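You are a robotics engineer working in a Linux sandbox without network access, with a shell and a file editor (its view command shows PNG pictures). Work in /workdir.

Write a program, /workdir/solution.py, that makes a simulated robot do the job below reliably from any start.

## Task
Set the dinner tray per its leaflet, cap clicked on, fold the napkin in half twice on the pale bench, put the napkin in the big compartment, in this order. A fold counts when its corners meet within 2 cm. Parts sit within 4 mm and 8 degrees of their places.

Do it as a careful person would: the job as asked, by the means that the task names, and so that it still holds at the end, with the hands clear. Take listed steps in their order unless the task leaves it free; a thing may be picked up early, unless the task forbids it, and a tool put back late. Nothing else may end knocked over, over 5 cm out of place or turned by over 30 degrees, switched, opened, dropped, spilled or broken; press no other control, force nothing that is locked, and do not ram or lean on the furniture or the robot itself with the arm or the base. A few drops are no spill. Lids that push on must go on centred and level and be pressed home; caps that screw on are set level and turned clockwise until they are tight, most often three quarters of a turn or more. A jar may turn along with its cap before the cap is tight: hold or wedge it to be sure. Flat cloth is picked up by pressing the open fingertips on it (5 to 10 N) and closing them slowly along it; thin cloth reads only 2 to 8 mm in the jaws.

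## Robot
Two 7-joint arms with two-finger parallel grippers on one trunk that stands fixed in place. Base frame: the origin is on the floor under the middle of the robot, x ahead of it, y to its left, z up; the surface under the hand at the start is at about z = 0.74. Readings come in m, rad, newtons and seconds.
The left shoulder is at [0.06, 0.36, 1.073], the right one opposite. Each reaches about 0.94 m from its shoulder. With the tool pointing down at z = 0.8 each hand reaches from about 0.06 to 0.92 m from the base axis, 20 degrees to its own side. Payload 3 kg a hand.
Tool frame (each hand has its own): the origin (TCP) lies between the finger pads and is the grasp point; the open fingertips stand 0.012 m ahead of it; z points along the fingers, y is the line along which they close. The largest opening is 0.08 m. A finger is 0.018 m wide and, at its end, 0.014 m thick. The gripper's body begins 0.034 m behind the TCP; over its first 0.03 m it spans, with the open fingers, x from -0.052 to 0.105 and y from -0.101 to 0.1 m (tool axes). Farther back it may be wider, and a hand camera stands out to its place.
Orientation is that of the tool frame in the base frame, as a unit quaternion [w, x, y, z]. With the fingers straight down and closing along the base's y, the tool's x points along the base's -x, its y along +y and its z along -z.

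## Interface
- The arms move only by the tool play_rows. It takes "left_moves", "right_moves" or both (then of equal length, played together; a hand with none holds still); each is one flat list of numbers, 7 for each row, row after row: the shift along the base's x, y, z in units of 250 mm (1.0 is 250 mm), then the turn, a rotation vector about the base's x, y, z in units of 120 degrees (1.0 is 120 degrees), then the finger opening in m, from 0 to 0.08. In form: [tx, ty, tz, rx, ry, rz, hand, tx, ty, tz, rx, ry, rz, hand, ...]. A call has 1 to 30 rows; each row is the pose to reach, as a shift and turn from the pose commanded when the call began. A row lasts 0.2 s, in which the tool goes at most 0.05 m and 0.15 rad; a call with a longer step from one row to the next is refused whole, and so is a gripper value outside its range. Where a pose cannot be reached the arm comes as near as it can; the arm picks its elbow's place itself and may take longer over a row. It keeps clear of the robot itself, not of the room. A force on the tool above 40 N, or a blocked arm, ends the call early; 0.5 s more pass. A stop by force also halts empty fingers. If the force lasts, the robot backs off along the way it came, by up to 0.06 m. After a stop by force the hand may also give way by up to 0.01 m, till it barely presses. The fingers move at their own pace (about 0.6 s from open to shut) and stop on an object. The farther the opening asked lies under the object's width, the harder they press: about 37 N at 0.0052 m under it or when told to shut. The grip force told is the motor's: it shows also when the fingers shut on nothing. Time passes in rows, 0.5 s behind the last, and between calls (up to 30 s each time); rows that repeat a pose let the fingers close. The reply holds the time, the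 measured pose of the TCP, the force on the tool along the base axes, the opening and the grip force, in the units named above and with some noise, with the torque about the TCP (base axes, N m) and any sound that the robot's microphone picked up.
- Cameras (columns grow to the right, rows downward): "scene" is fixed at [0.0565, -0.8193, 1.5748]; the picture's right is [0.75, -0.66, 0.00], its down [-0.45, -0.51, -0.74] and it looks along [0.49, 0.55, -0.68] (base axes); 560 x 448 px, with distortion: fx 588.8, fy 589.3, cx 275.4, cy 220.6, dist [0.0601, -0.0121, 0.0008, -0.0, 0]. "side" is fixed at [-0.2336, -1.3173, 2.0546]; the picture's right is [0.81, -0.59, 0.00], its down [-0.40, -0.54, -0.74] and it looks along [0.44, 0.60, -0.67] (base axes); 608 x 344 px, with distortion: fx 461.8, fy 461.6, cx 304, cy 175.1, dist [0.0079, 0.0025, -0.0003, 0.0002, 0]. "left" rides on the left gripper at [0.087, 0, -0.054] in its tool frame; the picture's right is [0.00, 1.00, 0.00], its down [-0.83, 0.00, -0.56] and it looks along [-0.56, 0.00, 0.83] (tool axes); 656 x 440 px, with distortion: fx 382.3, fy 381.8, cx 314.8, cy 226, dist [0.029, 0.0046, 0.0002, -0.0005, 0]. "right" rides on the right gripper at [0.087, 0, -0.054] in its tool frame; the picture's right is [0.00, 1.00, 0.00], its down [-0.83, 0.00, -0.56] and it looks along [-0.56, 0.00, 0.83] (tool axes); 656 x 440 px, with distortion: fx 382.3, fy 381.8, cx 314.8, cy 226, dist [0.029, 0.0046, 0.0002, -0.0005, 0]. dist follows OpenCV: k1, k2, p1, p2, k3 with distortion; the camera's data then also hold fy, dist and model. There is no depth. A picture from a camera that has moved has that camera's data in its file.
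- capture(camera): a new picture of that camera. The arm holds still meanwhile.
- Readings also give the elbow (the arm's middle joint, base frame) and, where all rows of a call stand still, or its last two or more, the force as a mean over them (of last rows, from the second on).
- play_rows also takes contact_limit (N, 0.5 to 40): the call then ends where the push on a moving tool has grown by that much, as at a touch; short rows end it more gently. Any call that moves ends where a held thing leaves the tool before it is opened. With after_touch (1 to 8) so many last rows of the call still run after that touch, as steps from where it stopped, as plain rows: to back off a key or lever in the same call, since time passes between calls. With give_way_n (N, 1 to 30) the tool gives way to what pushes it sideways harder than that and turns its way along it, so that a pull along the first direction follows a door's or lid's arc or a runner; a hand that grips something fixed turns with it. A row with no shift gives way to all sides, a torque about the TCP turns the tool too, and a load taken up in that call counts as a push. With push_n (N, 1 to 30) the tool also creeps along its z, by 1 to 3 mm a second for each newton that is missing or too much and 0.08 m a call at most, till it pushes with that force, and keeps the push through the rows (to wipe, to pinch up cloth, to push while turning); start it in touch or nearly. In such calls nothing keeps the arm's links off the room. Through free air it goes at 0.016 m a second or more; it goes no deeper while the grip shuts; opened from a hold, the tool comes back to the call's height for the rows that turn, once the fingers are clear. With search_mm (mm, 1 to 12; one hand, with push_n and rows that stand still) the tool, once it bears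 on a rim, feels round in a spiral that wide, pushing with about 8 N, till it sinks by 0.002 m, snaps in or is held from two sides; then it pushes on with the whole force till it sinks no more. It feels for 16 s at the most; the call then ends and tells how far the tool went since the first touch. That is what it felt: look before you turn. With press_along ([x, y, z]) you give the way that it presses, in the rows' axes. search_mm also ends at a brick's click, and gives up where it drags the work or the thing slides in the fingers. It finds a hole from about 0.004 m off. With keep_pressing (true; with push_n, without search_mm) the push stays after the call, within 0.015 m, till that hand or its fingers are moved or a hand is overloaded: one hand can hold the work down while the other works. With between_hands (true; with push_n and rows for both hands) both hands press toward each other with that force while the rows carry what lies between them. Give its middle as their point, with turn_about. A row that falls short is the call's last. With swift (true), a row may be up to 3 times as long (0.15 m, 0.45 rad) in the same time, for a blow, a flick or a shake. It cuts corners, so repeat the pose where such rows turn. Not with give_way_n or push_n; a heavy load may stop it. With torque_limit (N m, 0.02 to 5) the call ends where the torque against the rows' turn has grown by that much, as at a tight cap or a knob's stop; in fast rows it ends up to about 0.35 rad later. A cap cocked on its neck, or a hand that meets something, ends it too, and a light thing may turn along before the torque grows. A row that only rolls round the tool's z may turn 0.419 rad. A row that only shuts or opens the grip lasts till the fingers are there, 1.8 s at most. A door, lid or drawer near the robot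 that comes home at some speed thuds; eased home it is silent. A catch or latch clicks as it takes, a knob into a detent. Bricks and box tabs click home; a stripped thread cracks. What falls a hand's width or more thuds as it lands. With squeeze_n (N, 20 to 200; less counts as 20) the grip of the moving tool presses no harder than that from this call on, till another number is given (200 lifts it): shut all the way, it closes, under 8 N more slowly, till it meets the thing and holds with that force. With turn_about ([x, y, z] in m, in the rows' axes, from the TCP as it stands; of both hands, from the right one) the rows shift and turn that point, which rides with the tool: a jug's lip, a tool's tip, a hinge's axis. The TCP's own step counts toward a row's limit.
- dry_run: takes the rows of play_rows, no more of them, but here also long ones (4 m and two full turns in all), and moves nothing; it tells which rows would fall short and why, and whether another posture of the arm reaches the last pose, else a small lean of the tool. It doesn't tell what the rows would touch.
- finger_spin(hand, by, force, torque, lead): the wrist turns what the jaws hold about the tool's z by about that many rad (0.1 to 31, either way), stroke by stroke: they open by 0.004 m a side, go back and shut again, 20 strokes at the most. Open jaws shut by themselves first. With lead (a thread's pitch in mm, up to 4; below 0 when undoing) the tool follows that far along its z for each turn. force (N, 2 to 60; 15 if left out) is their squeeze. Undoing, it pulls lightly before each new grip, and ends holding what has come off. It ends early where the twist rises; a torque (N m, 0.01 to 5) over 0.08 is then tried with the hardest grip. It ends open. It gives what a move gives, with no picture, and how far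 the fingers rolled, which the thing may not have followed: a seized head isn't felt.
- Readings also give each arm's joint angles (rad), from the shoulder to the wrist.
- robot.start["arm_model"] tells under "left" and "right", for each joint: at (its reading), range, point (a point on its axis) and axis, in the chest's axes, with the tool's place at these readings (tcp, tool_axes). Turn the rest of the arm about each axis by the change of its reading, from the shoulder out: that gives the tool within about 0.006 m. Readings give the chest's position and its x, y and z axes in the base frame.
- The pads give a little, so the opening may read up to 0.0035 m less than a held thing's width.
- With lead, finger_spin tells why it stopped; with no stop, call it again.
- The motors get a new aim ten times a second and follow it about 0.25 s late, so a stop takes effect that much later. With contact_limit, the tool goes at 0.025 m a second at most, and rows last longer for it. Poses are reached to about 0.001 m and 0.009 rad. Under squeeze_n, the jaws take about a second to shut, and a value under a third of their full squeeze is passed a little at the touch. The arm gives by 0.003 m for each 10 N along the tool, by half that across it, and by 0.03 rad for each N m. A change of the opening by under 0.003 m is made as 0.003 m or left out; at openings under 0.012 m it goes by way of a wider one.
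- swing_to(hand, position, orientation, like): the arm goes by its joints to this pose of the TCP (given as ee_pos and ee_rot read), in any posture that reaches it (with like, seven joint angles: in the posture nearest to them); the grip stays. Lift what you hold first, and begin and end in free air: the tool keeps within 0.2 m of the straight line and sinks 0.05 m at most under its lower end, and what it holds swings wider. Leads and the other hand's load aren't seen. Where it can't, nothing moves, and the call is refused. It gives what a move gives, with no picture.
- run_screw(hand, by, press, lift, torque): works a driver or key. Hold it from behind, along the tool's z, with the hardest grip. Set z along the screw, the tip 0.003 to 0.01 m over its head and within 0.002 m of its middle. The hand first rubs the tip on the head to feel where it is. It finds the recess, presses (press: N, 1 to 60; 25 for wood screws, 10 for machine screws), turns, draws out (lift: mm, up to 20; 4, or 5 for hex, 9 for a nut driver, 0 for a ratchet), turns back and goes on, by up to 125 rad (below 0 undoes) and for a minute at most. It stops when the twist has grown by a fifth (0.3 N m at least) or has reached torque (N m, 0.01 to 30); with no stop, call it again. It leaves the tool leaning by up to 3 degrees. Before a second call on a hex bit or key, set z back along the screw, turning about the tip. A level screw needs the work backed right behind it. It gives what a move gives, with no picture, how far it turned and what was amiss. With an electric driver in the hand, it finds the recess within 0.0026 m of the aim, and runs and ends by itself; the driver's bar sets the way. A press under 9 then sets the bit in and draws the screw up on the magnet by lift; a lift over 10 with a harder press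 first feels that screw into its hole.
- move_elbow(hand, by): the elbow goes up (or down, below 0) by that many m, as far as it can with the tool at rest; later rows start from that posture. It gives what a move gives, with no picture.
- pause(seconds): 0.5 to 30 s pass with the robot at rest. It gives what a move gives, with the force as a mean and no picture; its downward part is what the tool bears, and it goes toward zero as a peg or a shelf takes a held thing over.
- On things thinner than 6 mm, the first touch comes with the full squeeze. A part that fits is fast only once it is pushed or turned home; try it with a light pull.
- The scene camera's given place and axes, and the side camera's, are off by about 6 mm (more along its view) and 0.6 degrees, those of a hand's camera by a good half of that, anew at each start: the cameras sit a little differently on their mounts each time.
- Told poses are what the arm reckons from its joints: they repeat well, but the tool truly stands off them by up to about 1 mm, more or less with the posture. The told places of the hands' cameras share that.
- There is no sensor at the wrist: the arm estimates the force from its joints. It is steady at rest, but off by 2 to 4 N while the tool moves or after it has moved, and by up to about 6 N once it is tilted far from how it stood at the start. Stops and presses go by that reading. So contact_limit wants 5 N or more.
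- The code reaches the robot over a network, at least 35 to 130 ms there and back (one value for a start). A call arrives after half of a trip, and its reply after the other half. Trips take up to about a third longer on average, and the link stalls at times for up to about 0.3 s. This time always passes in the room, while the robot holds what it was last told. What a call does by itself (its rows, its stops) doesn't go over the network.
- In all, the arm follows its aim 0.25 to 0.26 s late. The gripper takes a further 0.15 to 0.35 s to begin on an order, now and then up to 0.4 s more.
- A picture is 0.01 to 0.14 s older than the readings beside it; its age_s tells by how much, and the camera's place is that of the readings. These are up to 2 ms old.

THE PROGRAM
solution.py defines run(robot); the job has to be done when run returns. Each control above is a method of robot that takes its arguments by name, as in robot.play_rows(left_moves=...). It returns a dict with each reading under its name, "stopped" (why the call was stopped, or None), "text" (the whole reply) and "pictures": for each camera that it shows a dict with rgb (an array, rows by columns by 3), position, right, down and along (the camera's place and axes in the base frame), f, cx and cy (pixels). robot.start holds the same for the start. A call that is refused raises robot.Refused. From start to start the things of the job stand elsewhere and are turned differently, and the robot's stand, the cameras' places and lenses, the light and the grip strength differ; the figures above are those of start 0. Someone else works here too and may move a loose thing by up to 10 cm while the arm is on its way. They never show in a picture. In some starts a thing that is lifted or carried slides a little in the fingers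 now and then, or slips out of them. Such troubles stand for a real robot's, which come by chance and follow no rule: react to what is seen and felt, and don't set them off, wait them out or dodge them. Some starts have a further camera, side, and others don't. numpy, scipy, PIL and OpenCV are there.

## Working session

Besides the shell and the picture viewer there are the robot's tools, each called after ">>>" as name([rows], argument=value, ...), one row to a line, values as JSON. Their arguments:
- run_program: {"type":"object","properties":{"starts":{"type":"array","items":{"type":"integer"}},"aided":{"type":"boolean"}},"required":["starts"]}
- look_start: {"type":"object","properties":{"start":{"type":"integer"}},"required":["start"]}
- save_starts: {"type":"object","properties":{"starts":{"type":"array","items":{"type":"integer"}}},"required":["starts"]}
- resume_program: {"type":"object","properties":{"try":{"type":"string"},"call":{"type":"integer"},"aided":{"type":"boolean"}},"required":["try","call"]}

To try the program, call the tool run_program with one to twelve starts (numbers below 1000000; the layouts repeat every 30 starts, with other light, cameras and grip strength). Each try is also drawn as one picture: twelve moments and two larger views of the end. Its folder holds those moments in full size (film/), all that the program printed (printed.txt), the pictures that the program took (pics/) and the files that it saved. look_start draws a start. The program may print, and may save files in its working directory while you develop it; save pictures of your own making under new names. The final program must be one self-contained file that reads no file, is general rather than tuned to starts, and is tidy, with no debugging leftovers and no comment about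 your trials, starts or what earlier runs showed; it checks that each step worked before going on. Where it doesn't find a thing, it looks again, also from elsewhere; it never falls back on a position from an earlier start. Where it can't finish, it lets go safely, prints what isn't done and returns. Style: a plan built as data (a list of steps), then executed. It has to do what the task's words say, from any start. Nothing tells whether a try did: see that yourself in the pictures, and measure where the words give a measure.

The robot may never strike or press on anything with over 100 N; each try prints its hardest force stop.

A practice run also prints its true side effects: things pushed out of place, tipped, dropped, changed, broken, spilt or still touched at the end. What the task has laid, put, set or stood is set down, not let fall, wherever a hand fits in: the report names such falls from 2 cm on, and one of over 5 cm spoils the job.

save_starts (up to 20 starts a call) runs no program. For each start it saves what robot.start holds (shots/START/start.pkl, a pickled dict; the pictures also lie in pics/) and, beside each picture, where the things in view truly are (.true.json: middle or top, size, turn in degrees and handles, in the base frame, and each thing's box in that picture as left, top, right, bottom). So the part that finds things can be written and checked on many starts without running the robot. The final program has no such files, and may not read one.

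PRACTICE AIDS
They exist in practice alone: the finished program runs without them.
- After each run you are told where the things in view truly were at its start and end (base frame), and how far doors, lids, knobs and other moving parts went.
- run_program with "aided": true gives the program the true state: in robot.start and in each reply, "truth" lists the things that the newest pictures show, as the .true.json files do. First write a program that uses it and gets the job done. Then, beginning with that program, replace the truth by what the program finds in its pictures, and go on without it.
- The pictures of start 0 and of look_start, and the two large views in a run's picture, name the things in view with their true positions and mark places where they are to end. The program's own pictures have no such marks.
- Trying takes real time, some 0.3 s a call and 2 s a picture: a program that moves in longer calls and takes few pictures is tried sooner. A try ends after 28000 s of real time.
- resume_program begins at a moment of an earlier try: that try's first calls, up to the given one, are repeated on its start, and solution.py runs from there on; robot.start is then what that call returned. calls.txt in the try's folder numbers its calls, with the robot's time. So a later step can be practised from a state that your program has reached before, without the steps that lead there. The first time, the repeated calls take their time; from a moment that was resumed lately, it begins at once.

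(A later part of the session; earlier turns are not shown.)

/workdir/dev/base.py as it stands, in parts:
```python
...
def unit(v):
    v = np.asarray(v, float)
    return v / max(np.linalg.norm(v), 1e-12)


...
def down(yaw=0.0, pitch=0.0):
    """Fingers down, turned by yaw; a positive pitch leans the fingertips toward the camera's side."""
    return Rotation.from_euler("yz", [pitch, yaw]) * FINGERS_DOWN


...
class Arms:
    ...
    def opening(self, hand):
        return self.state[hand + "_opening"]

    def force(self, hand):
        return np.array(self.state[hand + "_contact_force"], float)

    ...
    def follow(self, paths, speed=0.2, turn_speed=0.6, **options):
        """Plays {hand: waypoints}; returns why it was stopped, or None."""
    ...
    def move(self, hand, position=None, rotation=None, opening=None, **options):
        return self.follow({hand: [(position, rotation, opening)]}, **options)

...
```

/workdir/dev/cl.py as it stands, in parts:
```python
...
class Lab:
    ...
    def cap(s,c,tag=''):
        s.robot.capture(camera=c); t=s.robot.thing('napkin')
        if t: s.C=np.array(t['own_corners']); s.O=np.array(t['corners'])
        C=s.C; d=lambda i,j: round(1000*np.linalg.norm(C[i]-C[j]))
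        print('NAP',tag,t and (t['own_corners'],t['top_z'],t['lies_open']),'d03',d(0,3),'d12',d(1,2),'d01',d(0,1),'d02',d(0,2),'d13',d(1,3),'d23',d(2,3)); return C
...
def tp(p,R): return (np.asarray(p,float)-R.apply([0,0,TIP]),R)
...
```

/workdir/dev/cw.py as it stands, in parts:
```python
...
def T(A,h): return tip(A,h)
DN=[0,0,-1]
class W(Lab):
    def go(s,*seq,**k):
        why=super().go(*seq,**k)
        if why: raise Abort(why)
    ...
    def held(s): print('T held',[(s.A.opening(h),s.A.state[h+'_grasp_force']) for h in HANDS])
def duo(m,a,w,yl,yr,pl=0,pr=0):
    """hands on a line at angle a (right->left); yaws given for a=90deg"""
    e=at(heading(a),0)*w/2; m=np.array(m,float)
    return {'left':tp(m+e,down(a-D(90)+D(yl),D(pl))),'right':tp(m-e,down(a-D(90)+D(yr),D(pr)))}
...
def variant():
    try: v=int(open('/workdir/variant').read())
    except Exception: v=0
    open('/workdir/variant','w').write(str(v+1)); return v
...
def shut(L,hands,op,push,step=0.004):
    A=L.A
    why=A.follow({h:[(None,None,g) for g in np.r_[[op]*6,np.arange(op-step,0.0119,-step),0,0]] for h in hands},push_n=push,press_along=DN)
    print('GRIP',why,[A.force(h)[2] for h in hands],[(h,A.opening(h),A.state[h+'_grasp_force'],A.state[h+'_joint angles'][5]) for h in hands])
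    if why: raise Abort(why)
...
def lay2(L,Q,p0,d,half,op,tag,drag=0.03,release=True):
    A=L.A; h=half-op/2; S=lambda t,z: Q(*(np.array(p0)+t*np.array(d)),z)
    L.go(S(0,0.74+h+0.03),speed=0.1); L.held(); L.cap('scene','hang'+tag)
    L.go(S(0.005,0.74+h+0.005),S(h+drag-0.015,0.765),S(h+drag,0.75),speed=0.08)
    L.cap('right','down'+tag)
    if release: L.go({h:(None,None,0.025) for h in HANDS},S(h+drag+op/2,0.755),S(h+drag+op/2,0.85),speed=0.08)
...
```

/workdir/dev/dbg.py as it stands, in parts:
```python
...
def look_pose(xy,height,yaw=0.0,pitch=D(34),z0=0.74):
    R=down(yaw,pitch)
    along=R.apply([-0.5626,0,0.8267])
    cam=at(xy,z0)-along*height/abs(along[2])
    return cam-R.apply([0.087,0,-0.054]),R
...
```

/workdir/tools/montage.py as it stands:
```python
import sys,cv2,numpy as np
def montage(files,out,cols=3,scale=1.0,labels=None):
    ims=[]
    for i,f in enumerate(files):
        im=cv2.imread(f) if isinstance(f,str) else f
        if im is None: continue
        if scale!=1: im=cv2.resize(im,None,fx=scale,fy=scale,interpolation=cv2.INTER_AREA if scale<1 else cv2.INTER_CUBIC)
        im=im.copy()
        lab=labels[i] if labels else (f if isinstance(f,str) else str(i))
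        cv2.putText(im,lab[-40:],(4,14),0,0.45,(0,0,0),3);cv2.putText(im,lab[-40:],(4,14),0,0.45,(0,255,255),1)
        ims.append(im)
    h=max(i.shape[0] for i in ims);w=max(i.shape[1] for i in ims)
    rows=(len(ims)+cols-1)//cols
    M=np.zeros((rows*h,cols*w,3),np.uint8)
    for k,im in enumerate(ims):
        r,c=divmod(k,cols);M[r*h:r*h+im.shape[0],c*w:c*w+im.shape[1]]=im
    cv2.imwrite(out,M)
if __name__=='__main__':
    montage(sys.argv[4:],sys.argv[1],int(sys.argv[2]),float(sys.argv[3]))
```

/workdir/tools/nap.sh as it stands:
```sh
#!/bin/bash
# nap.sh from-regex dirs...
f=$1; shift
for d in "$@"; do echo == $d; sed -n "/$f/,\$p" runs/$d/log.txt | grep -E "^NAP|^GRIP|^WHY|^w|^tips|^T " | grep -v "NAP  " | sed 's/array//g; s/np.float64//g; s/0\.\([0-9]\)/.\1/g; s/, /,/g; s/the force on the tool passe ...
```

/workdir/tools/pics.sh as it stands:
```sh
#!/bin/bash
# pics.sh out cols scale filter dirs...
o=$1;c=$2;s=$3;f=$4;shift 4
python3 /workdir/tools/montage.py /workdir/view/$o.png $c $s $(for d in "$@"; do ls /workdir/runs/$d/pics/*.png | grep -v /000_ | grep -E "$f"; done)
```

>>> resume_program(try="023_start4", call=59, aided=true)

```text
start 4: the program ran to its end; ended at 181 s after 21 calls; force stops 0; side effects: dn napkin is still touched; picture: runs/034_start4/film.png
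truly, at the start (base frame, m): tea cup middle [0.45, 0.169, 0.78], turned -92.0 degrees; dipping dish middle [0.447, 0.087, 0.757], turned -92.0 degrees; vinegar flask middle [0.444, 0.012, 0.779], turned -92.0 degrees; tea cup lid middle [0.526, 0.127, 0.758], turned -92.0 degrees; walnut chopstick middle [0.358, 0.093, 0.759], turned -92.0 degrees; walnut chopstick middle [0.392, 0.091, 0.759], turned -92.0 degrees; flask cap middle [0.523, 0.037, 0.754], turned -92.0 degrees; napkin middle [0.672, 0.264, 0.757], its own corners [[0.613, 0.327, 0.741], [0.594, 0.187, 0.741], [0.751, 0.198, 0.741], [0.734, 0.344, 0.741]], 25% lying open; pale bench top [0.696, -0.25, 0.74], turned -90.0 degrees; big compartment top [0.576, -0.525, 0.745], turned -90.0 degrees; grey prep tray middle [0.45, 0.089, 0.748], turned -92.0 degrees; dinner tray leaflet middle [0.847, -0.306, 0.873], turned -97.0 degrees; dinner tray middle [0.521, -0.525, 0.748], turned -90.0 degrees; bamboo peg middle [0.509, 0.525, 0.791], turned -90.0 degrees; bamboo peg middle [0.465, 0.525, 0.791], turned -90.0 degrees; bamboo peg middle [0.553, 0.525, 0.791], turned -90.0 degrees
truly, at the end (base frame, m): tea cup middle [0.428, -0.45, 0.781], turned -92.0 degrees; dipping dish middle [0.428, -0.525, 0.758], turned -52.0 degrees; vinegar flask middle [0.429, -0.6, 0.78], turned -47.0 degrees; tea cup lid middle [0.428, -0.45, 0.825], turned -122.0 degrees; walnut chopstick middle [0.358, 0.093, 0.759], turned -92.0 degrees; walnut chopstick middle [0.392, 0.091, 0.759], turned -92.0 degrees; flask cap middle [0.523, 0.037, 0.754], turned -92.0 degrees; napkin middle [0.485, -0.183, 0.817], its own corners [[0.415, -0.155, 0.741], [0.413, -0.165, 0.744], [0.417, -0.196, 0.741], [0.44, -0.21,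 0.741]], 10% lying open; pale bench top [0.696, -0.25, 0.74], turned -90.0 degrees; big compartment top [0.576, -0.525, 0.745], turned -90.0 degrees; grey prep tray middle [0.45, 0.089, 0.748], turned -92.0 degrees; dinner tray leaflet middle [0.847, -0.306, 0.873], turned -97.0 degrees; dinner tray middle [0.521, -0.525, 0.748], turned -90.0 degrees
```

```bash
cd /workdir; tools/nap.sh . 034_start4; tools/pics.sh out 3 0.6 . 034_start4
```

```text
== 034_start4
NAP s [[.296,-.076,.74],[.337,-.382,.744],[.622,-.376,.741],[.613,-.057,.741]],.766,.95 d03 318 d12 285 d01 309 d02 443 d13 426 d23 319
w1 .26925943968612825 [ .3345 -.2283] [ .6035 -.2171]
GRIP None [11.2,11.7] ['left',.0021,36.6,.581,'right',.0051,4.4,.489]
T held [.0021,36.6,.0018,43.2]
NAP hang1 [[.383,-.056,.76],[.383,-.067,.763],[.386,-.378,.764],[.411,-.372,.765]],.923,.14 d03 317 d12 311 d01 11 d02 322 d13 306 d23 26
NAP down1 [[.414,-.051,.742],[.412,-.06,.754],[.408,-.377,.741],[.409,-.372,.741]],.767,.5 d03 321 d12 317 d01 15 d02 326 d13 312 d23 5
NAP fold1 [[.414,-.051,.742],[.412,-.061,.754],[.407,-.377,.741],[.409,-.372,.741]],.757,.51 d03 321 d12 316 d01 16 d02 326 d13 311 d23 5
T fold1 at call 14
w2 .12610255305381335 [ .4265 -.2155] [ .5526 -.2175] 3.1258953558880815
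GRIP None [12.2,11.6] ['left',.0025,42.7,.593,'right',.0023,42.9,.7]
NAP pinched2 [[.411,-.08,.743],[.413,-.093,.755],[.41,-.346,.741],[.422,-.349,.741]],.772,.42 d03 269 d12 253 d01 18 d02 266 d13 257 d23 12
WHY fell short
WHY abort fell short
```

View /workdir/view/out.png

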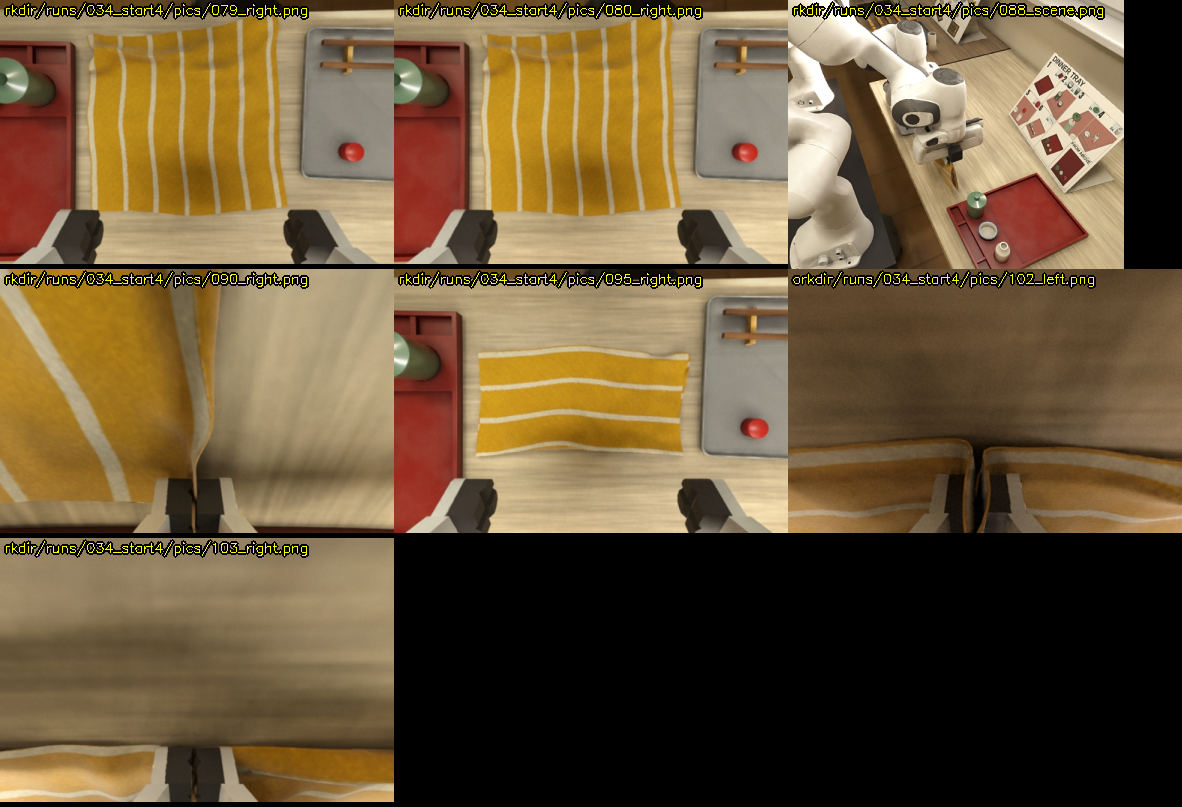

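```bash
cd /workdir; tail -8 runs/034_start4/log.txt | cut -c1-700; tail -3 runs/034_start4/calls.txt
```

```text
GRIP None [np.float64(12.2), np.float64(11.6)] [('left', 0.0025, 42.7, 0.593), ('right', 0.0023, 42.9, 0.7)]
  #19 capture {'camera': 'left'} rt=2.1
NAP pinched2 ([[0.411, -0.08, 0.743], [0.413, -0.093, 0.755], [0.41, -0.346, 0.741], [0.422, -0.349, 0.741]], 0.772, 0.42) d03 269 d12 253 d01 18 d02 266 d13 257 d23 12
  #20 capture {'camera': 'right'} rt=1.4
NAP  ([[0.411, -0.08, 0.743], [0.413, -0.093, 0.755], [0.41, -0.346, 0.741], [0.422, -0.349, 0.741]], 0.772, 0.42) d03 269 d12 253 d01 18 d02 266 d13 257 d23 12
  #21 play_rows {} rt=9.2 t=180.7 | l[9] [0.4231, -0.1811, 0.8809] F[1.0, 1.7, 0.0] o=0.0025 g=43.0 | r[9] [0.5535, -0.1851, 0.8856] F[-2.2, -0.4, -2.0] o=0.0023 g=43.2 || left hand SHORT: row 8 (row 8: the arm would meet the other arm; short by 0.003 m and 0.0 rad)
WHY fell short
WHY abort fell short
78 178.3 s capture
79 178.4 s capture
80 180.7 s play_rows
```

View /workdir/runs/034_start4/film.png

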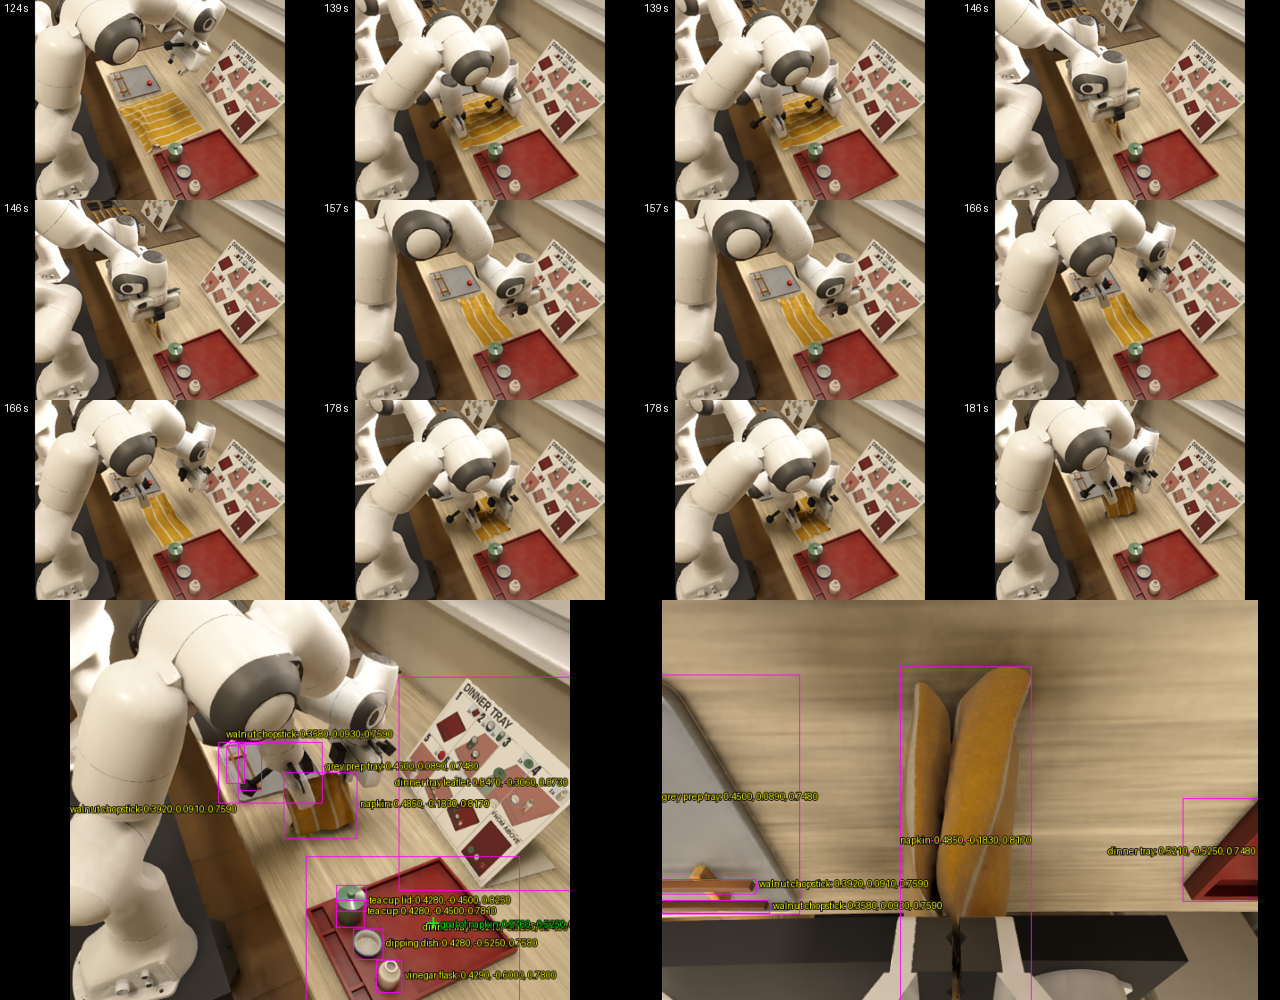

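```bash
cd /workdir; cat >> dev/cw.py <<'EOF'
def pinchC2(L,C,op=0.07,side=0.013,push=12,step=0.004,lean=-12):
    A=L.A; O=L.O
    lf=np.argsort(-C[:,1])[:2]; rt=[i for i in range(4) if i not in lf]
    pl=C[:,:2].mean(0); e=unit(C[rt,:2].mean(0)-C[lf,:2].mean(0)); u=np.array([e[1],-e[0]]); a=math.atan2(u[1],u[0])%(2*math.pi)
    width=(pl-O[np.argsort(-O[:,0])[:2],:2].mean(0))@u
    pr=pl-(width-side)*u; pl=pl-(side+0.003)*u; m=(pl+pr)/2; w=np.linalg.norm(pl-pr); print('w2',w,pl,pr,a)
    Q=lambda x,y,z,a=D(180),w=w: duo([x,y,z],a,w,-90,90,lean,lean)
    L.go({'right':tp([0.55,-0.3,0.93],down(D(90)))+(op,),'left':tp([0.42,0.1,0.95],down(0))+(op,)},Q(*m,0.85,a-D(20),0.22))
    L.go(Q(*m,0.80,a),Q(*m,0.765,a))
    L.go(Q(*m,0.748,a),speed=0.06); shut(L,HANDS,op,push,step)
    L.cap('left','pinched2')
def layC2(L,op=0.07,lean=-12,x0=0.44,y=-0.225):
    A=L.A; d=T(A,'left')-T(A,'right'); a=math.atan2(d[1],d[0])%(2*math.pi); w=np.linalg.norm(d); m=(T(A,'left')+T(A,'right'))/2
    Q=lambda x,y,z,a=D(90),p=lean: duo([x,y,z],a,w,-90,90,p,p)
    L.go(Q(*m[:2],0.79,a),Q(*m[:2],0.85,a-D(12),-15),Q(*m[:2],0.895,a-D(35),-18),Q((m[0]+x0)/2,y,0.90,D(115),-18),Q(x0,y,0.895,p=-15),speed=0.1,turn_speed=0.4)
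    lay2(L,lambda x,y,z:Q(x,y,z,p=-15),(x0,y),(1,0),0.16,op,'2',release=False)
EOF
cat > solution.py <<'EOF'
import sys; sys.path.insert(0,'/workdir/dev')
from cw import *
def run(robot):
    L=W(robot); A=L.A
    try:
        layC2(L); print('T laid at call',L.robot.n)
        L.go({h:(None,None,0.02) for h in HANDS},{h:(A.pos(h)+[0,0,0.06],) for h in HANDS},speed=0.08)
        L.cap('left','released')
        L.go({'left':tp([0.45,0.1,1.0],down(D(-90)))})
        A.move('right',*look_pose((0.52,-0.22),0.3,D(90)),0.08); L.cap('right','fold2')
    except Abort as e: print('WHY abort',e)
EOF
```

```text
(no output)
```

>>> resume_program(try="034_start4", call=79, aided=true)

```text
start 4: the program ran to its end; ended at 196 s after 10 calls; force stops 0; side effects: none; picture: runs/035_start4/film.png
truly, at the start (base frame, m): tea cup middle [0.45, 0.169, 0.78], turned -92.0 degrees; dipping dish middle [0.447, 0.087, 0.757], turned -92.0 degrees; vinegar flask middle [0.444, 0.012, 0.779], turned -92.0 degrees; tea cup lid middle [0.526, 0.127, 0.758], turned -92.0 degrees; walnut chopstick middle [0.358, 0.093, 0.759], turned -92.0 degrees; walnut chopstick middle [0.392, 0.091, 0.759], turned -92.0 degrees; flask cap middle [0.523, 0.037, 0.754], turned -92.0 degrees; napkin middle [0.672, 0.264, 0.757], its own corners [[0.613, 0.327, 0.741], [0.594, 0.187, 0.741], [0.751, 0.198, 0.741], [0.734, 0.344, 0.741]], 25% lying open; pale bench top [0.696, -0.25, 0.74], turned -90.0 degrees; big compartment top [0.576, -0.525, 0.745], turned -90.0 degrees; grey prep tray middle [0.45, 0.089, 0.748], turned -92.0 degrees; dinner tray leaflet middle [0.847, -0.306, 0.873], turned -97.0 degrees; dinner tray middle [0.521, -0.525, 0.748], turned -90.0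 degrees; bamboo peg middle [0.509, 0.525, 0.791], turned -90.0 degrees; bamboo peg middle [0.465, 0.525, 0.791], turned -90.0 degrees; bamboo peg middle [0.553, 0.525, 0.791], turned -90.0 degrees
truly, at the end (base frame, m): tea cup middle [0.428, -0.45, 0.781], turned -92.0 degrees; dipping dish middle [0.428, -0.525, 0.758], turned -52.0 degrees; vinegar flask middle [0.429, -0.6, 0.78], turned -47.0 degrees; tea cup lid middle [0.428, -0.45, 0.825], turned -122.0 degrees; walnut chopstick middle [0.358, 0.093, 0.759], turned -92.0 degrees; walnut chopstick middle [0.392, 0.091, 0.759], turned -92.0 degrees; flask cap middle [0.523, 0.037, 0.754], turned -92.0 degrees; napkin middle [0.547, -0.22, 0.745], its own corners [[0.455, -0.152, 0.741], [0.484, -0.144, 0.741], [0.468, -0.144, 0.741], [0.459, -0.169, 0.742]], 28% lying open; pale bench top [0.696, -0.25, 0.74], turned -90.0 degrees; big compartment top [0.576, -0.525, 0.745], turned -90.0 degrees; grey prep tray middle [0.45, 0.089, 0.748], turned -92.0 degrees; dinner tray leaflet middle [0.847, -0.306, 0.873], turned -97.0 degrees; dinner tray middle [0.521, -0.525, 0.748], turned -90.0 degrees
```

```bash
cd /workdir; tools/nap.sh . 035_start4; grep SHORT runs/035_start4/log.txt | cut -c1-400; tools/pics.sh out 3 0.6 . 035_start4
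```

```text
== 035_start4
T held [.0025,42.8,.0021,42.7]
NAP hang2 [[.451,-.148,.75],[.461,-.145,.771],[.435,-.152,.765],[.439,-.173,.751]],.923,.08 d03 28 d12 28 d01 23 d02 22 d13 41 d23 26
NAP down2 [[.455,-.152,.741],[.484,-.144,.741],[.468,-.144,.741],[.459,-.169,.742]],.78,.24 d03 17 d12 16 d01 30 d02 15 d13 35 d23 27
T laid at call 5
NAP released [[.455,-.152,.741],[.484,-.144,.741],[.468,-.144,.741],[.459,-.169,.742]],.773,.28 d03 17 d12 16 d01 30 d02 15 d13 35 d23 27
NAP fold2 [[.455,-.152,.741],[.484,-.144,.741],[.468,-.144,.741],[.459,-.169,.742]],.773,.28 d03 17 d12 16 d01 30 d02 15 d13 35 d23 27
```

View /workdir/view/out.png

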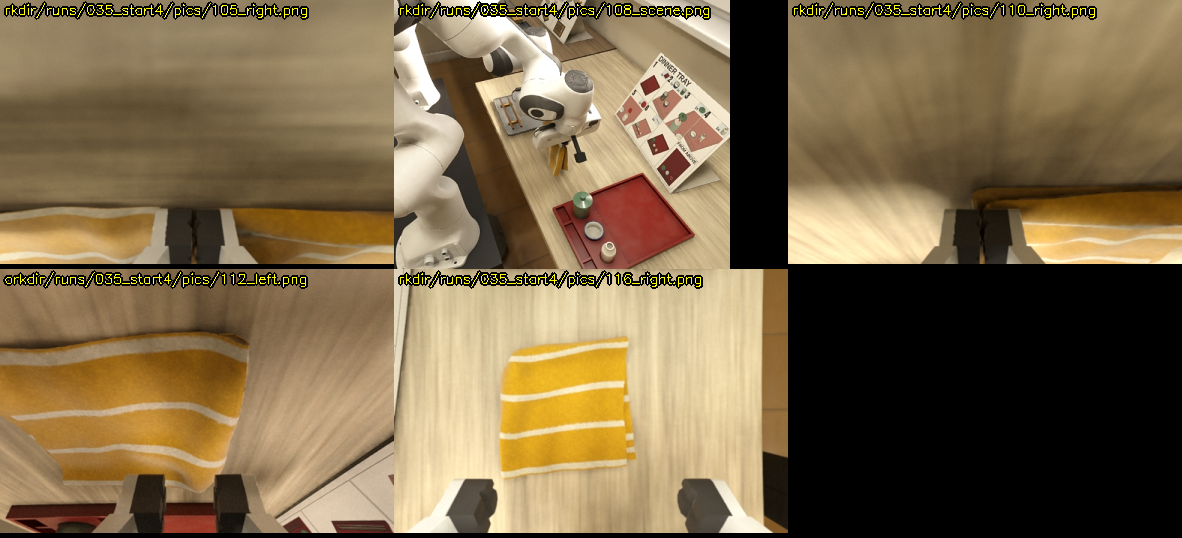

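```bash
cd /workdir; cat > solution.py <<'EOF'
import sys; sys.path.insert(0,'/workdir/dev')
from cw import *
def run(robot):
    L=W(robot); A=L.A
    d=T(A,'left')-T(A,'right'); a=math.atan2(d[1],d[0])%(2*math.pi); w=np.linalg.norm(d); m=(T(A,'left')+T(A,'right'))/2
    L.cap('left','p')
    for z in (0.755,0.775,0.81,0.85):
        L.go(duo(at(m,z),a,w,-90,90,-12,-12),speed=0.05); L.cap('left',str(z)); L.held()
    L.cap('right')
EOF
```

```text
(no output)
```

>>> resume_program(try="034_start4", call=79, aided=true)

```text
start 4: the program ran to its end; ended at 185 s after 10 calls; force stops 0; side effects: dn napkin is still touched; picture: runs/036_start4/film.png
truly, at the start (base frame, m): tea cup middle [0.45, 0.169, 0.78], turned -92.0 degrees; dipping dish middle [0.447, 0.087, 0.757], turned -92.0 degrees; vinegar flask middle [0.444, 0.012, 0.779], turned -92.0 degrees; tea cup lid middle [0.526, 0.127, 0.758], turned -92.0 degrees; walnut chopstick middle [0.358, 0.093, 0.759], turned -92.0 degrees; walnut chopstick middle [0.392, 0.091, 0.759], turned -92.0 degrees; flask cap middle [0.523, 0.037, 0.754], turned -92.0 degrees; napkin middle [0.672, 0.264, 0.757], its own corners [[0.613, 0.327, 0.741], [0.594, 0.187, 0.741], [0.751, 0.198, 0.741], [0.734, 0.344, 0.741]], 25% lying open; pale bench top [0.696, -0.25, 0.74], turned -90.0 degrees; big compartment top [0.576, -0.525, 0.745], turned -90.0 degrees; grey prep tray middle [0.45, 0.089, 0.748], turned -92.0 degrees; dinner tray leaflet middle [0.847, -0.306, 0.873], turned -97.0 degrees; dinner tray middle [0.521, -0.525, 0.748], turned -90.0 degrees; bamboo peg middle [0.509, 0.525, 0.791], turned -90.0 degrees; bamboo peg middle [0.465, 0.525, 0.791], turned -90.0 degrees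; bamboo peg middle [0.553, 0.525, 0.791], turned -90.0 degrees
truly, at the end (base frame, m): tea cup middle [0.428, -0.45, 0.781], turned -92.0 degrees; dipping dish middle [0.428, -0.525, 0.758], turned -52.0 degrees; vinegar flask middle [0.429, -0.6, 0.78], turned -47.0 degrees; tea cup lid middle [0.428, -0.45, 0.825], turned -122.0 degrees; walnut chopstick middle [0.358, 0.093, 0.759], turned -92.0 degrees; walnut chopstick middle [0.392, 0.091, 0.759], turned -92.0 degrees; flask cap middle [0.523, 0.037, 0.754], turned -92.0 degrees; napkin middle [0.485, -0.216, 0.799], its own corners [[0.408, -0.145, 0.741], [0.408, -0.159, 0.742], [0.41, -0.262, 0.741], [0.427, -0.269, 0.741]], 20% lying open; pale bench top [0.696, -0.25, 0.74], turned -90.0 degrees; big compartment top [0.576, -0.525, 0.745], turned -90.0 degrees; dinner tray leaflet middle [0.847, -0.306, 0.873], turned -97.0 degrees; grey prep tray middle [0.45, 0.089, 0.748], turned -92.0 degrees; dinner tray middle [0.521, -0.525, 0.748], turned -90.0 degrees
```

```bash
cd /workdir; tools/nap.sh . 036_start4; python3 - <<'EOF'
import sys,glob,cv2,numpy as np
sys.path.insert(0,'tools'); from montage import montage
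fs=sorted(glob.glob('runs/036_start4/pics/*.png'))[-6:]
ims=[np.clip(cv2.imread(f)[110:440,150:480].astype(float)*1.5,0,255).astype(np.uint8) for f in fs]
montage(ims,'view/out.png',3,1.3,[f[-13:] for f in fs])
EOF
```

```text
== 036_start4
NAP p [[.411,-.08,.743],[.413,-.093,.755],[.41,-.346,.741],[.422,-.349,.741]],.772,.42 d03 269 d12 253 d01 18 d02 266 d13 257 d23 12
NAP .755 [[.41,-.079,.742],[.412,-.092,.753],[.408,-.345,.741],[.422,-.349,.741]],.777,.42 d03 270 d12 253 d01 17 d02 266 d13 257 d23 15
T held [.0025,43.3,.0023,42.5]
NAP .775 [[.409,-.086,.744],[.409,-.101,.751],[.41,-.335,.741],[.424,-.34,.741]],.804,.39 d03 254 d12 234 d01 17 d02 249 d13 240 d23 15
T held [.0025,42.8,.0023,42.7]
NAP .81 [[.409,-.107,.743],[.408,-.122,.746],[.41,-.313,.741],[.425,-.318,.741]],.838,.33 d03 212 d12 191 d01 15 d02 206 d13 197 d23 16
T held [.0025,43.0,.0023,42.9]
NAP .85 [[.408,-.145,.741],[.408,-.159,.742],[.41,-.262,.741],[.427,-.269,.741]],.878,.2 d03 125 d12 103 d01 14 d02 117 d13 112 d23 18
T held [.0025,42.6,.0023,42.7]
```

View /workdir/view/out.png

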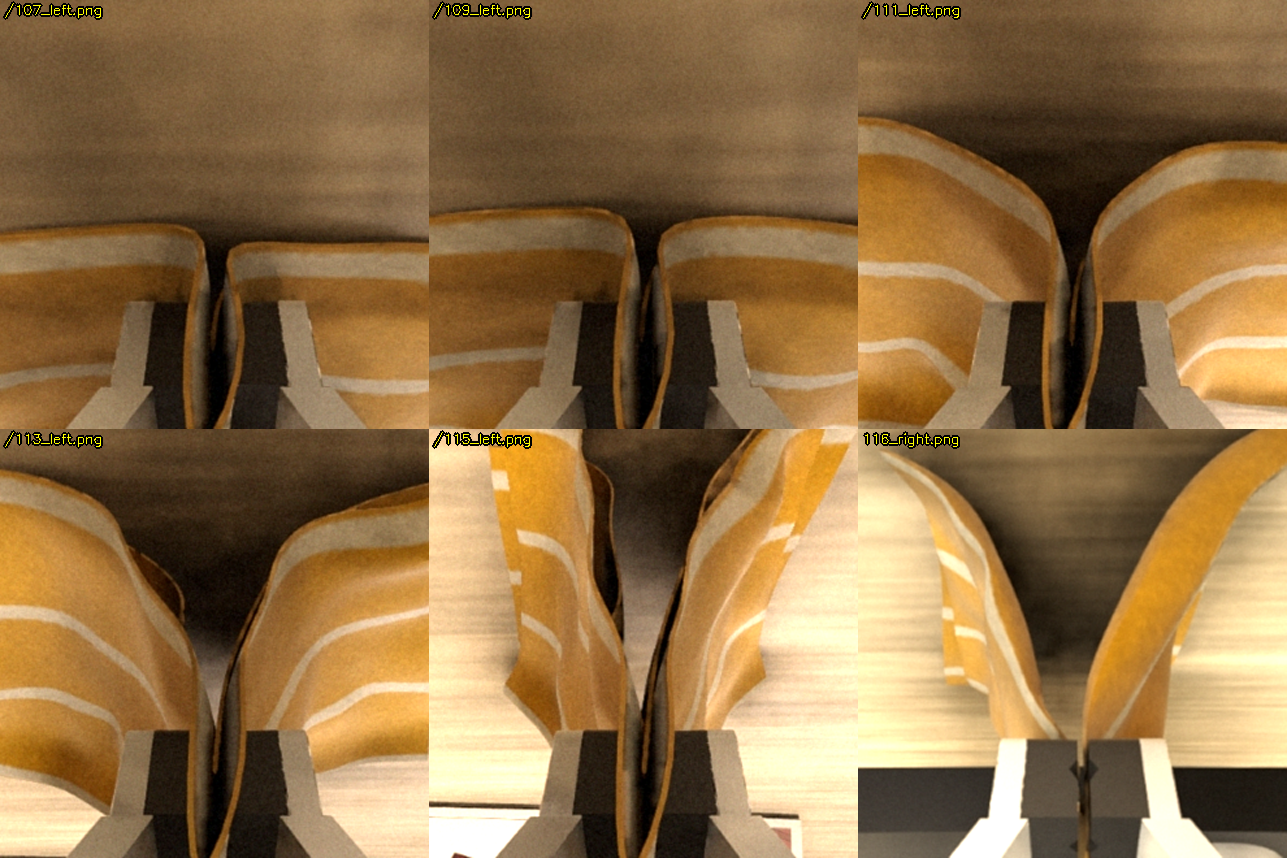

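```bash
cd /workdir
grep -n "" runs/034_start4/calls.txt | tail -10
cat >> dev/cw.py <<'EOF'
def pinchV(L,C,op=0.07,sl=0.016,sr=0.013,push=12,step=0.004,lean=-12,leanl=None,stagger=None,lead=0,opl=None):
    A=L.A; O=L.O; leanl=leanl or lean; opl=opl or op
    lf=np.argsort(-C[:,1])[:2]; rt=[i for i in range(4) if i not in lf]
    pl=C[:,:2].mean(0); e=unit(C[rt,:2].mean(0)-C[lf,:2].mean(0)); u=np.array([e[1],-e[0]]); a=math.atan2(u[1],u[0])%(2*math.pi)
    width=(pl-O[np.argsort(-O[:,0])[:2],:2].mean(0))@u
    pr=pl-(width-sr)*u; pl=pl-sl*u; m=(pl+pr)/2; w=np.linalg.norm(pl-pr); print('w2',w,pl,pr,a)
    Q=lambda x,y,z,a=a,w=w: duo([x,y,z],a,w,-90,90,leanl,lean)
    L.go({'right':tp([0.55,-0.3,0.93],down(D(90)))+(op,),'left':tp([0.42,0.1,0.95],down(0))+(opl,)},Q(*m,0.85,a-D(20),0.22),Q(*m,0.80),Q(*m,0.775))
    L.cap('left','hover')
    if stagger:
        L.go({'right':Q(*m,0.748)['right']},speed=0.06); shut(L,['right'],op,12,step)
        L.go({'right':(A.pos('right')+[0,0,stagger],)},speed=0.06); L.cap('left','half')
        L.go({'left':Q(*m,0.748)['left']},speed=0.06); shut(L,['left'],opl,push,step)
    else:
        L.go(Q(*m,0.748),speed=0.06)
        gs=list(np.r_[np.arange(op-step,0.0119,-step),0,0])
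        why=A.follow({'left':[(None,None,g) for g in [op]*(6+lead)+gs],'right':[(None,None,g) for g in [op]*6+gs+[0]*lead]},push_n=push,press_along=DN)
        print('GRIP',why,[(A.force(h)[2],A.opening(h),A.state[h+'_grasp_force']) for h in HANDS])
    L.cap('left','pinched2')
def release2(L):
    A=L.A
    L.go({h:(None,None,0.02) for h in HANDS},{h:(A.pos(h)+[0,0,0.06],) for h in HANDS},speed=0.08)
    return L.cap('left','released')
EOF
cat > solution.py <<'EOF'
import sys; sys.path.insert(0,'/workdir/dev')
from cw import *
def run(robot):
    L=W(robot); A=L.A; v=variant()
    k=[dict(stagger=0.015),dict(op=0.08,push=20),dict(sl=0.009,leanl=-20,push=15),dict(op=0.05,stagger=0.02),dict(lead=4,push=15)][v]; print('T',k)
    try:
        C=L.cap('right'); pinchV(L,C,**k); layC2(L,k.get('op',0.07)); release2(L)
    except Abort as e: print('WHY abort',e)
EOF
echo 0 > variant
```

```text
71:71 156.6 s play_rows
72:72 160.0 s play_rows
73:73 160.1 s capture
74:74 166.4 s play_rows
75:75 168.1 s play_rows
76:76 169.1 s play_rows
77:77 178.1 s play_rows
78:78 178.3 s capture
79:79 178.4 s capture
80:80 180.7 s play_rows
```

>>> resume_program(try="034_start4", call=73, aided=true)

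```text
start 4: the program ran to its end; ended at 205 s after 17 calls; force stops 0; side effects: none; picture: runs/037_start4/film.png
truly, at the start (base frame, m): tea cup middle [0.45, 0.169, 0.78], turned -92.0 degrees; dipping dish middle [0.447, 0.087, 0.757], turned -92.0 degrees; vinegar flask middle [0.444, 0.012, 0.779], turned -92.0 degrees; tea cup lid middle [0.526, 0.127, 0.758], turned -92.0 degrees; walnut chopstick middle [0.358, 0.093, 0.759], turned -92.0 degrees; walnut chopstick middle [0.392, 0.091, 0.759], turned -92.0 degrees; flask cap middle [0.523, 0.037, 0.754], turned -92.0 degrees; napkin middle [0.672, 0.264, 0.757], its own corners [[0.613, 0.327, 0.741], [0.594, 0.187, 0.741], [0.751, 0.198, 0.741], [0.734, 0.344, 0.741]], 25% lying open; pale bench top [0.696, -0.25, 0.74], turned -90.0 degrees; big compartment top [0.576, -0.525, 0.745], turned -90.0 degrees; grey prep tray middle [0.45, 0.089, 0.748], turned -92.0 degrees; dinner tray leaflet middle [0.847, -0.306, 0.873], turned -97.0 degrees; dinner tray middle [0.521, -0.525, 0.748], turned -90.0 degrees; bamboo peg middle [0.509, 0.525, 0.791], turned -90.0 degrees; bamboo peg middle [0.465, 0.525, 0.791], turned -90.0 degrees; bamboo peg middle [0.553, 0.525, 0.791], turned -90.0 degrees
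truly, at the end (base frame, m): tea cup middle [0.428, -0.45, 0.781], turned -92.0 degrees; dipping dish middle [0.428, -0.525, 0.758], turned -52.0 degrees; vinegar flask middle [0.429, -0.6, 0.78], turned -47.0 degrees; tea cup lid middle [0.428, -0.45, 0.825], turned -122.0 degrees; walnut chopstick middle [0.358, 0.093, 0.759], turned -92.0 degrees; walnut chopstick middle [0.392, 0.091, 0.759], turned -92.0 degrees; flask cap middle [0.523, 0.037, 0.754], turned -92.0 degrees; napkin middle [0.545, -0.217, 0.748], its own corners [[0.48, -0.15, 0.741], [0.495, -0.145, 0.741], [0.467, -0.132, 0.742], [0.463, -0.154, 0.754]], 27% lying open; pale bench top [0.696, -0.25, 0.74], turned -90.0 degrees; big compartment top [0.576, -0.525, 0.745], turned -90.0 degrees; dinner tray leaflet middle [0.847, -0.306, 0.873], turned -97.0 degrees; dinner tray middle [0.521, -0.525, 0.748], turned -90.0 degrees; grey prep tray middle [0.45, 0.089, 0.748], turned -92.0 degrees
```

>>> resume_program(try="034_start4", call=73, aided=true)

```text
start 4: the program ran to its end; ended at 189 s after 13 calls; force stops 0; side effects: none; picture: runs/038_start4/film.png
truly, at the start (base frame, m): tea cup middle [0.45, 0.169, 0.78], turned -92.0 degrees; dipping dish middle [0.447, 0.087, 0.757], turned -92.0 degrees; vinegar flask middle [0.444, 0.012, 0.779], turned -92.0 degrees; tea cup lid middle [0.526, 0.127, 0.758], turned -92.0 degrees; walnut chopstick middle [0.358, 0.093, 0.759], turned -92.0 degrees; walnut chopstick middle [0.392, 0.091, 0.759], turned -92.0 degrees; flask cap middle [0.523, 0.037, 0.754], turned -92.0 degrees; napkin middle [0.672, 0.264, 0.757], its own corners [[0.613, 0.327, 0.741], [0.594, 0.187, 0.741], [0.751, 0.198, 0.741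], [0.734, 0.344, 0.741]], 25% lying open; pale bench top [0.696, -0.25, 0.74], turned -90.0 degrees; big compartment top [0.576, -0.525, 0.745], turned -90.0 degrees; grey prep tray middle [0.45, 0.089, 0.748], turned -92.0 degrees; dinner tray leaflet middle [0.847, -0.306, 0.873], turned -97.0 degrees; dinner tray middle [0.521, -0.525, 0.748], turned -90.0 degrees; bamboo peg middle [0.509, 0.525, 0.791], turned -90.0 degrees; bamboo peg middle [0.465, 0.525, 0.791], turned -90.0 degrees; bamboo peg middle [0.553, 0.525, 0.791], turned -90.0 degrees
truly, at the end (base frame, m): tea cup middle [0.428, -0.45, 0.781], turned -92.0 degrees; dipping dish middle [0.428, -0.525, 0.758], turned -52.0 degrees; vinegar flask middle [0.429, -0.6, 0.78], turned -47.0 degrees; tea cup lid middle [0.428, -0.45, 0.825], turned -122.0 degrees; walnut chopstick middle [0.358, 0.093, 0.759], turned -92.0 degrees; walnut chopstick middle [0.392, 0.091, 0.759], turned -92.0 degrees; flask cap middle [0.523, 0.037, 0.754], turned -92.0 degrees; napkin middle [0.541, -0.192, 0.75], its own corners [[0.511, -0.095, 0.741], [0.49, -0.129, 0.741], [0.478, -0.104, 0.741], [0.474, -0.118, 0.743]], 25% lying open; pale bench top [0.696, -0.25, 0.74], turned -90.0 degrees; big compartment top [0.576, -0.525, 0.745], turned -90.0 degrees; dinner tray leaflet middle [0.847, -0.306, 0.873], turned -97.0 degrees; dinner tray middle [0.521, -0.525, 0.748], turned -90.0 degrees; grey prep tray middle [0.45, 0.089, 0.748], turned -92.0 degrees
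```

>>> resume_program(try="034_start4", call=73, aided=true)

```text
start 4: the program ran to its end; ended at 197 s after 13 calls; force stops 0; side effects: none; picture: runs/039_start4/film.png
truly, at the start (base frame, m): tea cup middle [0.45, 0.169, 0.78], turned -92.0 degrees; dipping dish middle [0.447, 0.087, 0.757], turned -92.0 degrees; vinegar flask middle [0.444, 0.012, 0.779], turned -92.0 degrees; tea cup lid middle [0.526, 0.127, 0.758], turned -92.0 degrees; walnut chopstick middle [0.358, 0.093, 0.759], turned -92.0 degrees; walnut chopstick middle [0.392, 0.091, 0.759], turned -92.0 degrees; flask cap middle [0.523, 0.037, 0.754], turned -92.0 degrees; napkin middle [0.672, 0.264, 0.757], its own corners [[0.613, 0.327, 0.741], [0.594, 0.187, 0.741], [0.751, 0.198, 0.741], [0.734, 0.344, 0.741]], 25% lying open; pale bench top [0.696, -0.25, 0.74], turned -90.0 degrees; big compartment top [0.576, -0.525, 0.745], turned -90.0 degrees; grey prep tray middle [0.45, 0.089, 0.748], turned -92.0 degrees; dinner tray leaflet middle [0.847, -0.306, 0.873], turned -97.0 degrees; dinner tray middle [0.521, -0.525, 0.748], turned -90.0 degrees; bamboo peg middle [0.509, 0.525, 0.791], turned -90.0 degrees; bamboo peg middle [0.465, 0.525, 0.791], turned -90.0 degrees; bamboo peg middle [0.553, 0.525, 0.791], turned -90.0 degrees
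truly, at the end (base frame, m): tea cup middle [0.428, -0.45, 0.781], turned -92.0 degrees; dipping dish middle [0.428, -0.525, 0.758], turned -52.0 degrees; vinegar flask middle [0.429, -0.6, 0.78], turned -47.0 degrees; tea cup lid middle [0.428, -0.45, 0.825], turned -122.0 degrees; walnut chopstick middle [0.358, 0.093, 0.759], turned -92.0 degrees; walnut chopstick middle [0.392, 0.091, 0.759], turned -92.0 degrees; flask cap middle [0.523, 0.037, 0.754], turned -92.0 degrees; napkin middle [0.54, -0.218, 0.745], its own corners [[0.456, -0.143, 0.741], [0.476, -0.146, 0.741], [0.467, -0.13, 0.741], [0.45, -0.163, 0.741]], 29% lying open; pale bench top [0.696, -0.25, 0.74], turned -90.0 degrees; big compartment top [0.576, -0.525, 0.745], turned -90.0 degrees; dinner tray leaflet middle [0.847, -0.306, 0.873], turned -97.0 degrees; dinner tray middle [0.521, -0.525, 0.748], turned -90.0 degrees; grey prep tray middle [0.45, 0.089, 0.748], turned -92.0 degrees
```

>>> resume_program(try="034_start4", call=73, aided=true)

```text
start 4: the program ran to its end; ended at 205 s after 17 calls; force stops 0; side effects: none; picture: runs/040_start4/film.png
truly, at the start (base frame, m): tea cup middle [0.45, 0.169, 0.78], turned -92.0 degrees; dipping dish middle [0.447, 0.087, 0.757], turned -92.0 degrees; vinegar flask middle [0.444, 0.012, 0.779], turned -92.0 degrees; tea cup lid middle [0.526, 0.127, 0.758], turned -92.0 degrees; walnut chopstick middle [0.358, 0.093, 0.759], turned -92.0 degrees; walnut chopstick middle [0.392, 0.091, 0.759], turned -92.0 degrees; flask cap middle [0.523, 0.037, 0.754], turned -92.0 degrees; napkin middle [0.672, 0.264, 0.757], its own corners [[0.613, 0.327, 0.741], [0.594, 0.187, 0.741], [0.751, 0.198, 0.741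], [0.734, 0.344, 0.741]], 25% lying open; pale bench top [0.696, -0.25, 0.74], turned -90.0 degrees; big compartment top [0.576, -0.525, 0.745], turned -90.0 degrees; grey prep tray middle [0.45, 0.089, 0.748], turned -92.0 degrees; dinner tray leaflet middle [0.847, -0.306, 0.873], turned -97.0 degrees; dinner tray middle [0.521, -0.525, 0.748], turned -90.0 degrees; bamboo peg middle [0.509, 0.525, 0.791], turned -90.0 degrees; bamboo peg middle [0.465, 0.525, 0.791], turned -90.0 degrees; bamboo peg middle [0.553, 0.525, 0.791], turned -90.0 degrees
truly, at the end (base frame, m): tea cup middle [0.428, -0.45, 0.781], turned -92.0 degrees; dipping dish middle [0.428, -0.525, 0.758], turned -52.0 degrees; vinegar flask middle [0.429, -0.6, 0.78], turned -47.0 degrees; tea cup lid middle [0.428, -0.45, 0.825], turned -122.0 degrees; walnut chopstick middle [0.358, 0.093, 0.759], turned -92.0 degrees; walnut chopstick middle [0.392, 0.091, 0.759], turned -92.0 degrees; flask cap middle [0.523, 0.037, 0.754], turned -92.0 degrees; napkin middle [0.545, -0.216, 0.747], its own corners [[0.491, -0.145, 0.741], [0.491, -0.141, 0.74], [0.468, -0.132, 0.754], [0.478, -0.143, 0.751]], 28% lying open; pale bench top [0.696, -0.25, 0.74], turned -90.0 degrees; big compartment top [0.576, -0.525, 0.745], turned -90.0 degrees; dinner tray leaflet middle [0.847, -0.306, 0.873], turned -97.0 degrees; dinner tray middle [0.521, -0.525, 0.748], turned -90.0 degrees; grey prep tray middle [0.45, 0.089, 0.748], turned -92.0 degrees
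```

>>> resume_program(try="034_start4", call=73, aided=true)

```text
start 4: the program ran to its end; ended at 193 s after 13 calls; force stops 0; side effects: none; picture: runs/041_start4/film.png
truly, at the start (base frame, m): tea cup middle [0.45, 0.169, 0.78], turned -92.0 degrees; dipping dish middle [0.447, 0.087, 0.757], turned -92.0 degrees; vinegar flask middle [0.444, 0.012, 0.779], turned -92.0 degrees; tea cup lid middle [0.526, 0.127, 0.758], turned -92.0 degrees; walnut chopstick middle [0.358, 0.093, 0.759], turned -92.0 degrees; walnut chopstick middle [0.392, 0.091, 0.759], turned -92.0 degrees; flask cap middle [0.523, 0.037, 0.754], turned -92.0 degrees; napkin middle [0.672, 0.264, 0.757], its own corners [[0.613, 0.327, 0.741], [0.594, 0.187, 0.741], [0.751, 0.198, 0.741], [0.734, 0.344, 0.741]], 25% lying open; pale bench top [0.696, -0.25, 0.74], turned -90.0 degrees; big compartment top [0.576, -0.525, 0.745], turned -90.0 degrees; grey prep tray middle [0.45, 0.089, 0.748], turned -92.0 degrees; dinner tray leaflet middle [0.847, -0.306, 0.873], turned -97.0 degrees; dinner tray middle [0.521, -0.525, 0.748], turned -90.0 degrees; bamboo peg middle [0.509, 0.525, 0.791], turned -90.0 degrees; bamboo peg middle [0.465, 0.525, 0.791], turned -90.0 degrees; bamboo peg middle [0.553, 0.525, 0.791], turned -90.0 degrees
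truly, at the end (base frame, m): tea cup middle [0.428, -0.45, 0.781], turned -92.0 degrees; dipping dish middle [0.428, -0.525, 0.758], turned -52.0 degrees; vinegar flask middle [0.429, -0.6, 0.78], turned -47.0 degrees; tea cup lid middle [0.428, -0.45, 0.825], turned -122.0 degrees; walnut chopstick middle [0.358, 0.093, 0.759], turned -92.0 degrees; walnut chopstick middle [0.392, 0.091, 0.759], turned -92.0 degrees; flask cap middle [0.523, 0.037, 0.754], turned -92.0 degrees; napkin middle [0.545, -0.216, 0.745], its own corners [[0.478, -0.148, 0.741], [0.487, -0.143, 0.741], [0.467, -0.138, 0.746], [0.458, -0.154, 0.755]], 28% lying open; pale bench top [0.696, -0.25, 0.74], turned -90.0 degrees; big compartment top [0.576, -0.525, 0.745], turned -90.0 degrees; dinner tray leaflet middle [0.847, -0.306, 0.873], turned -97.0 degrees; dinner tray middle [0.521, -0.525, 0.748], turned -90.0 degrees; grey prep tray middle [0.45, 0.089, 0.748], turned -92.0 degrees
```

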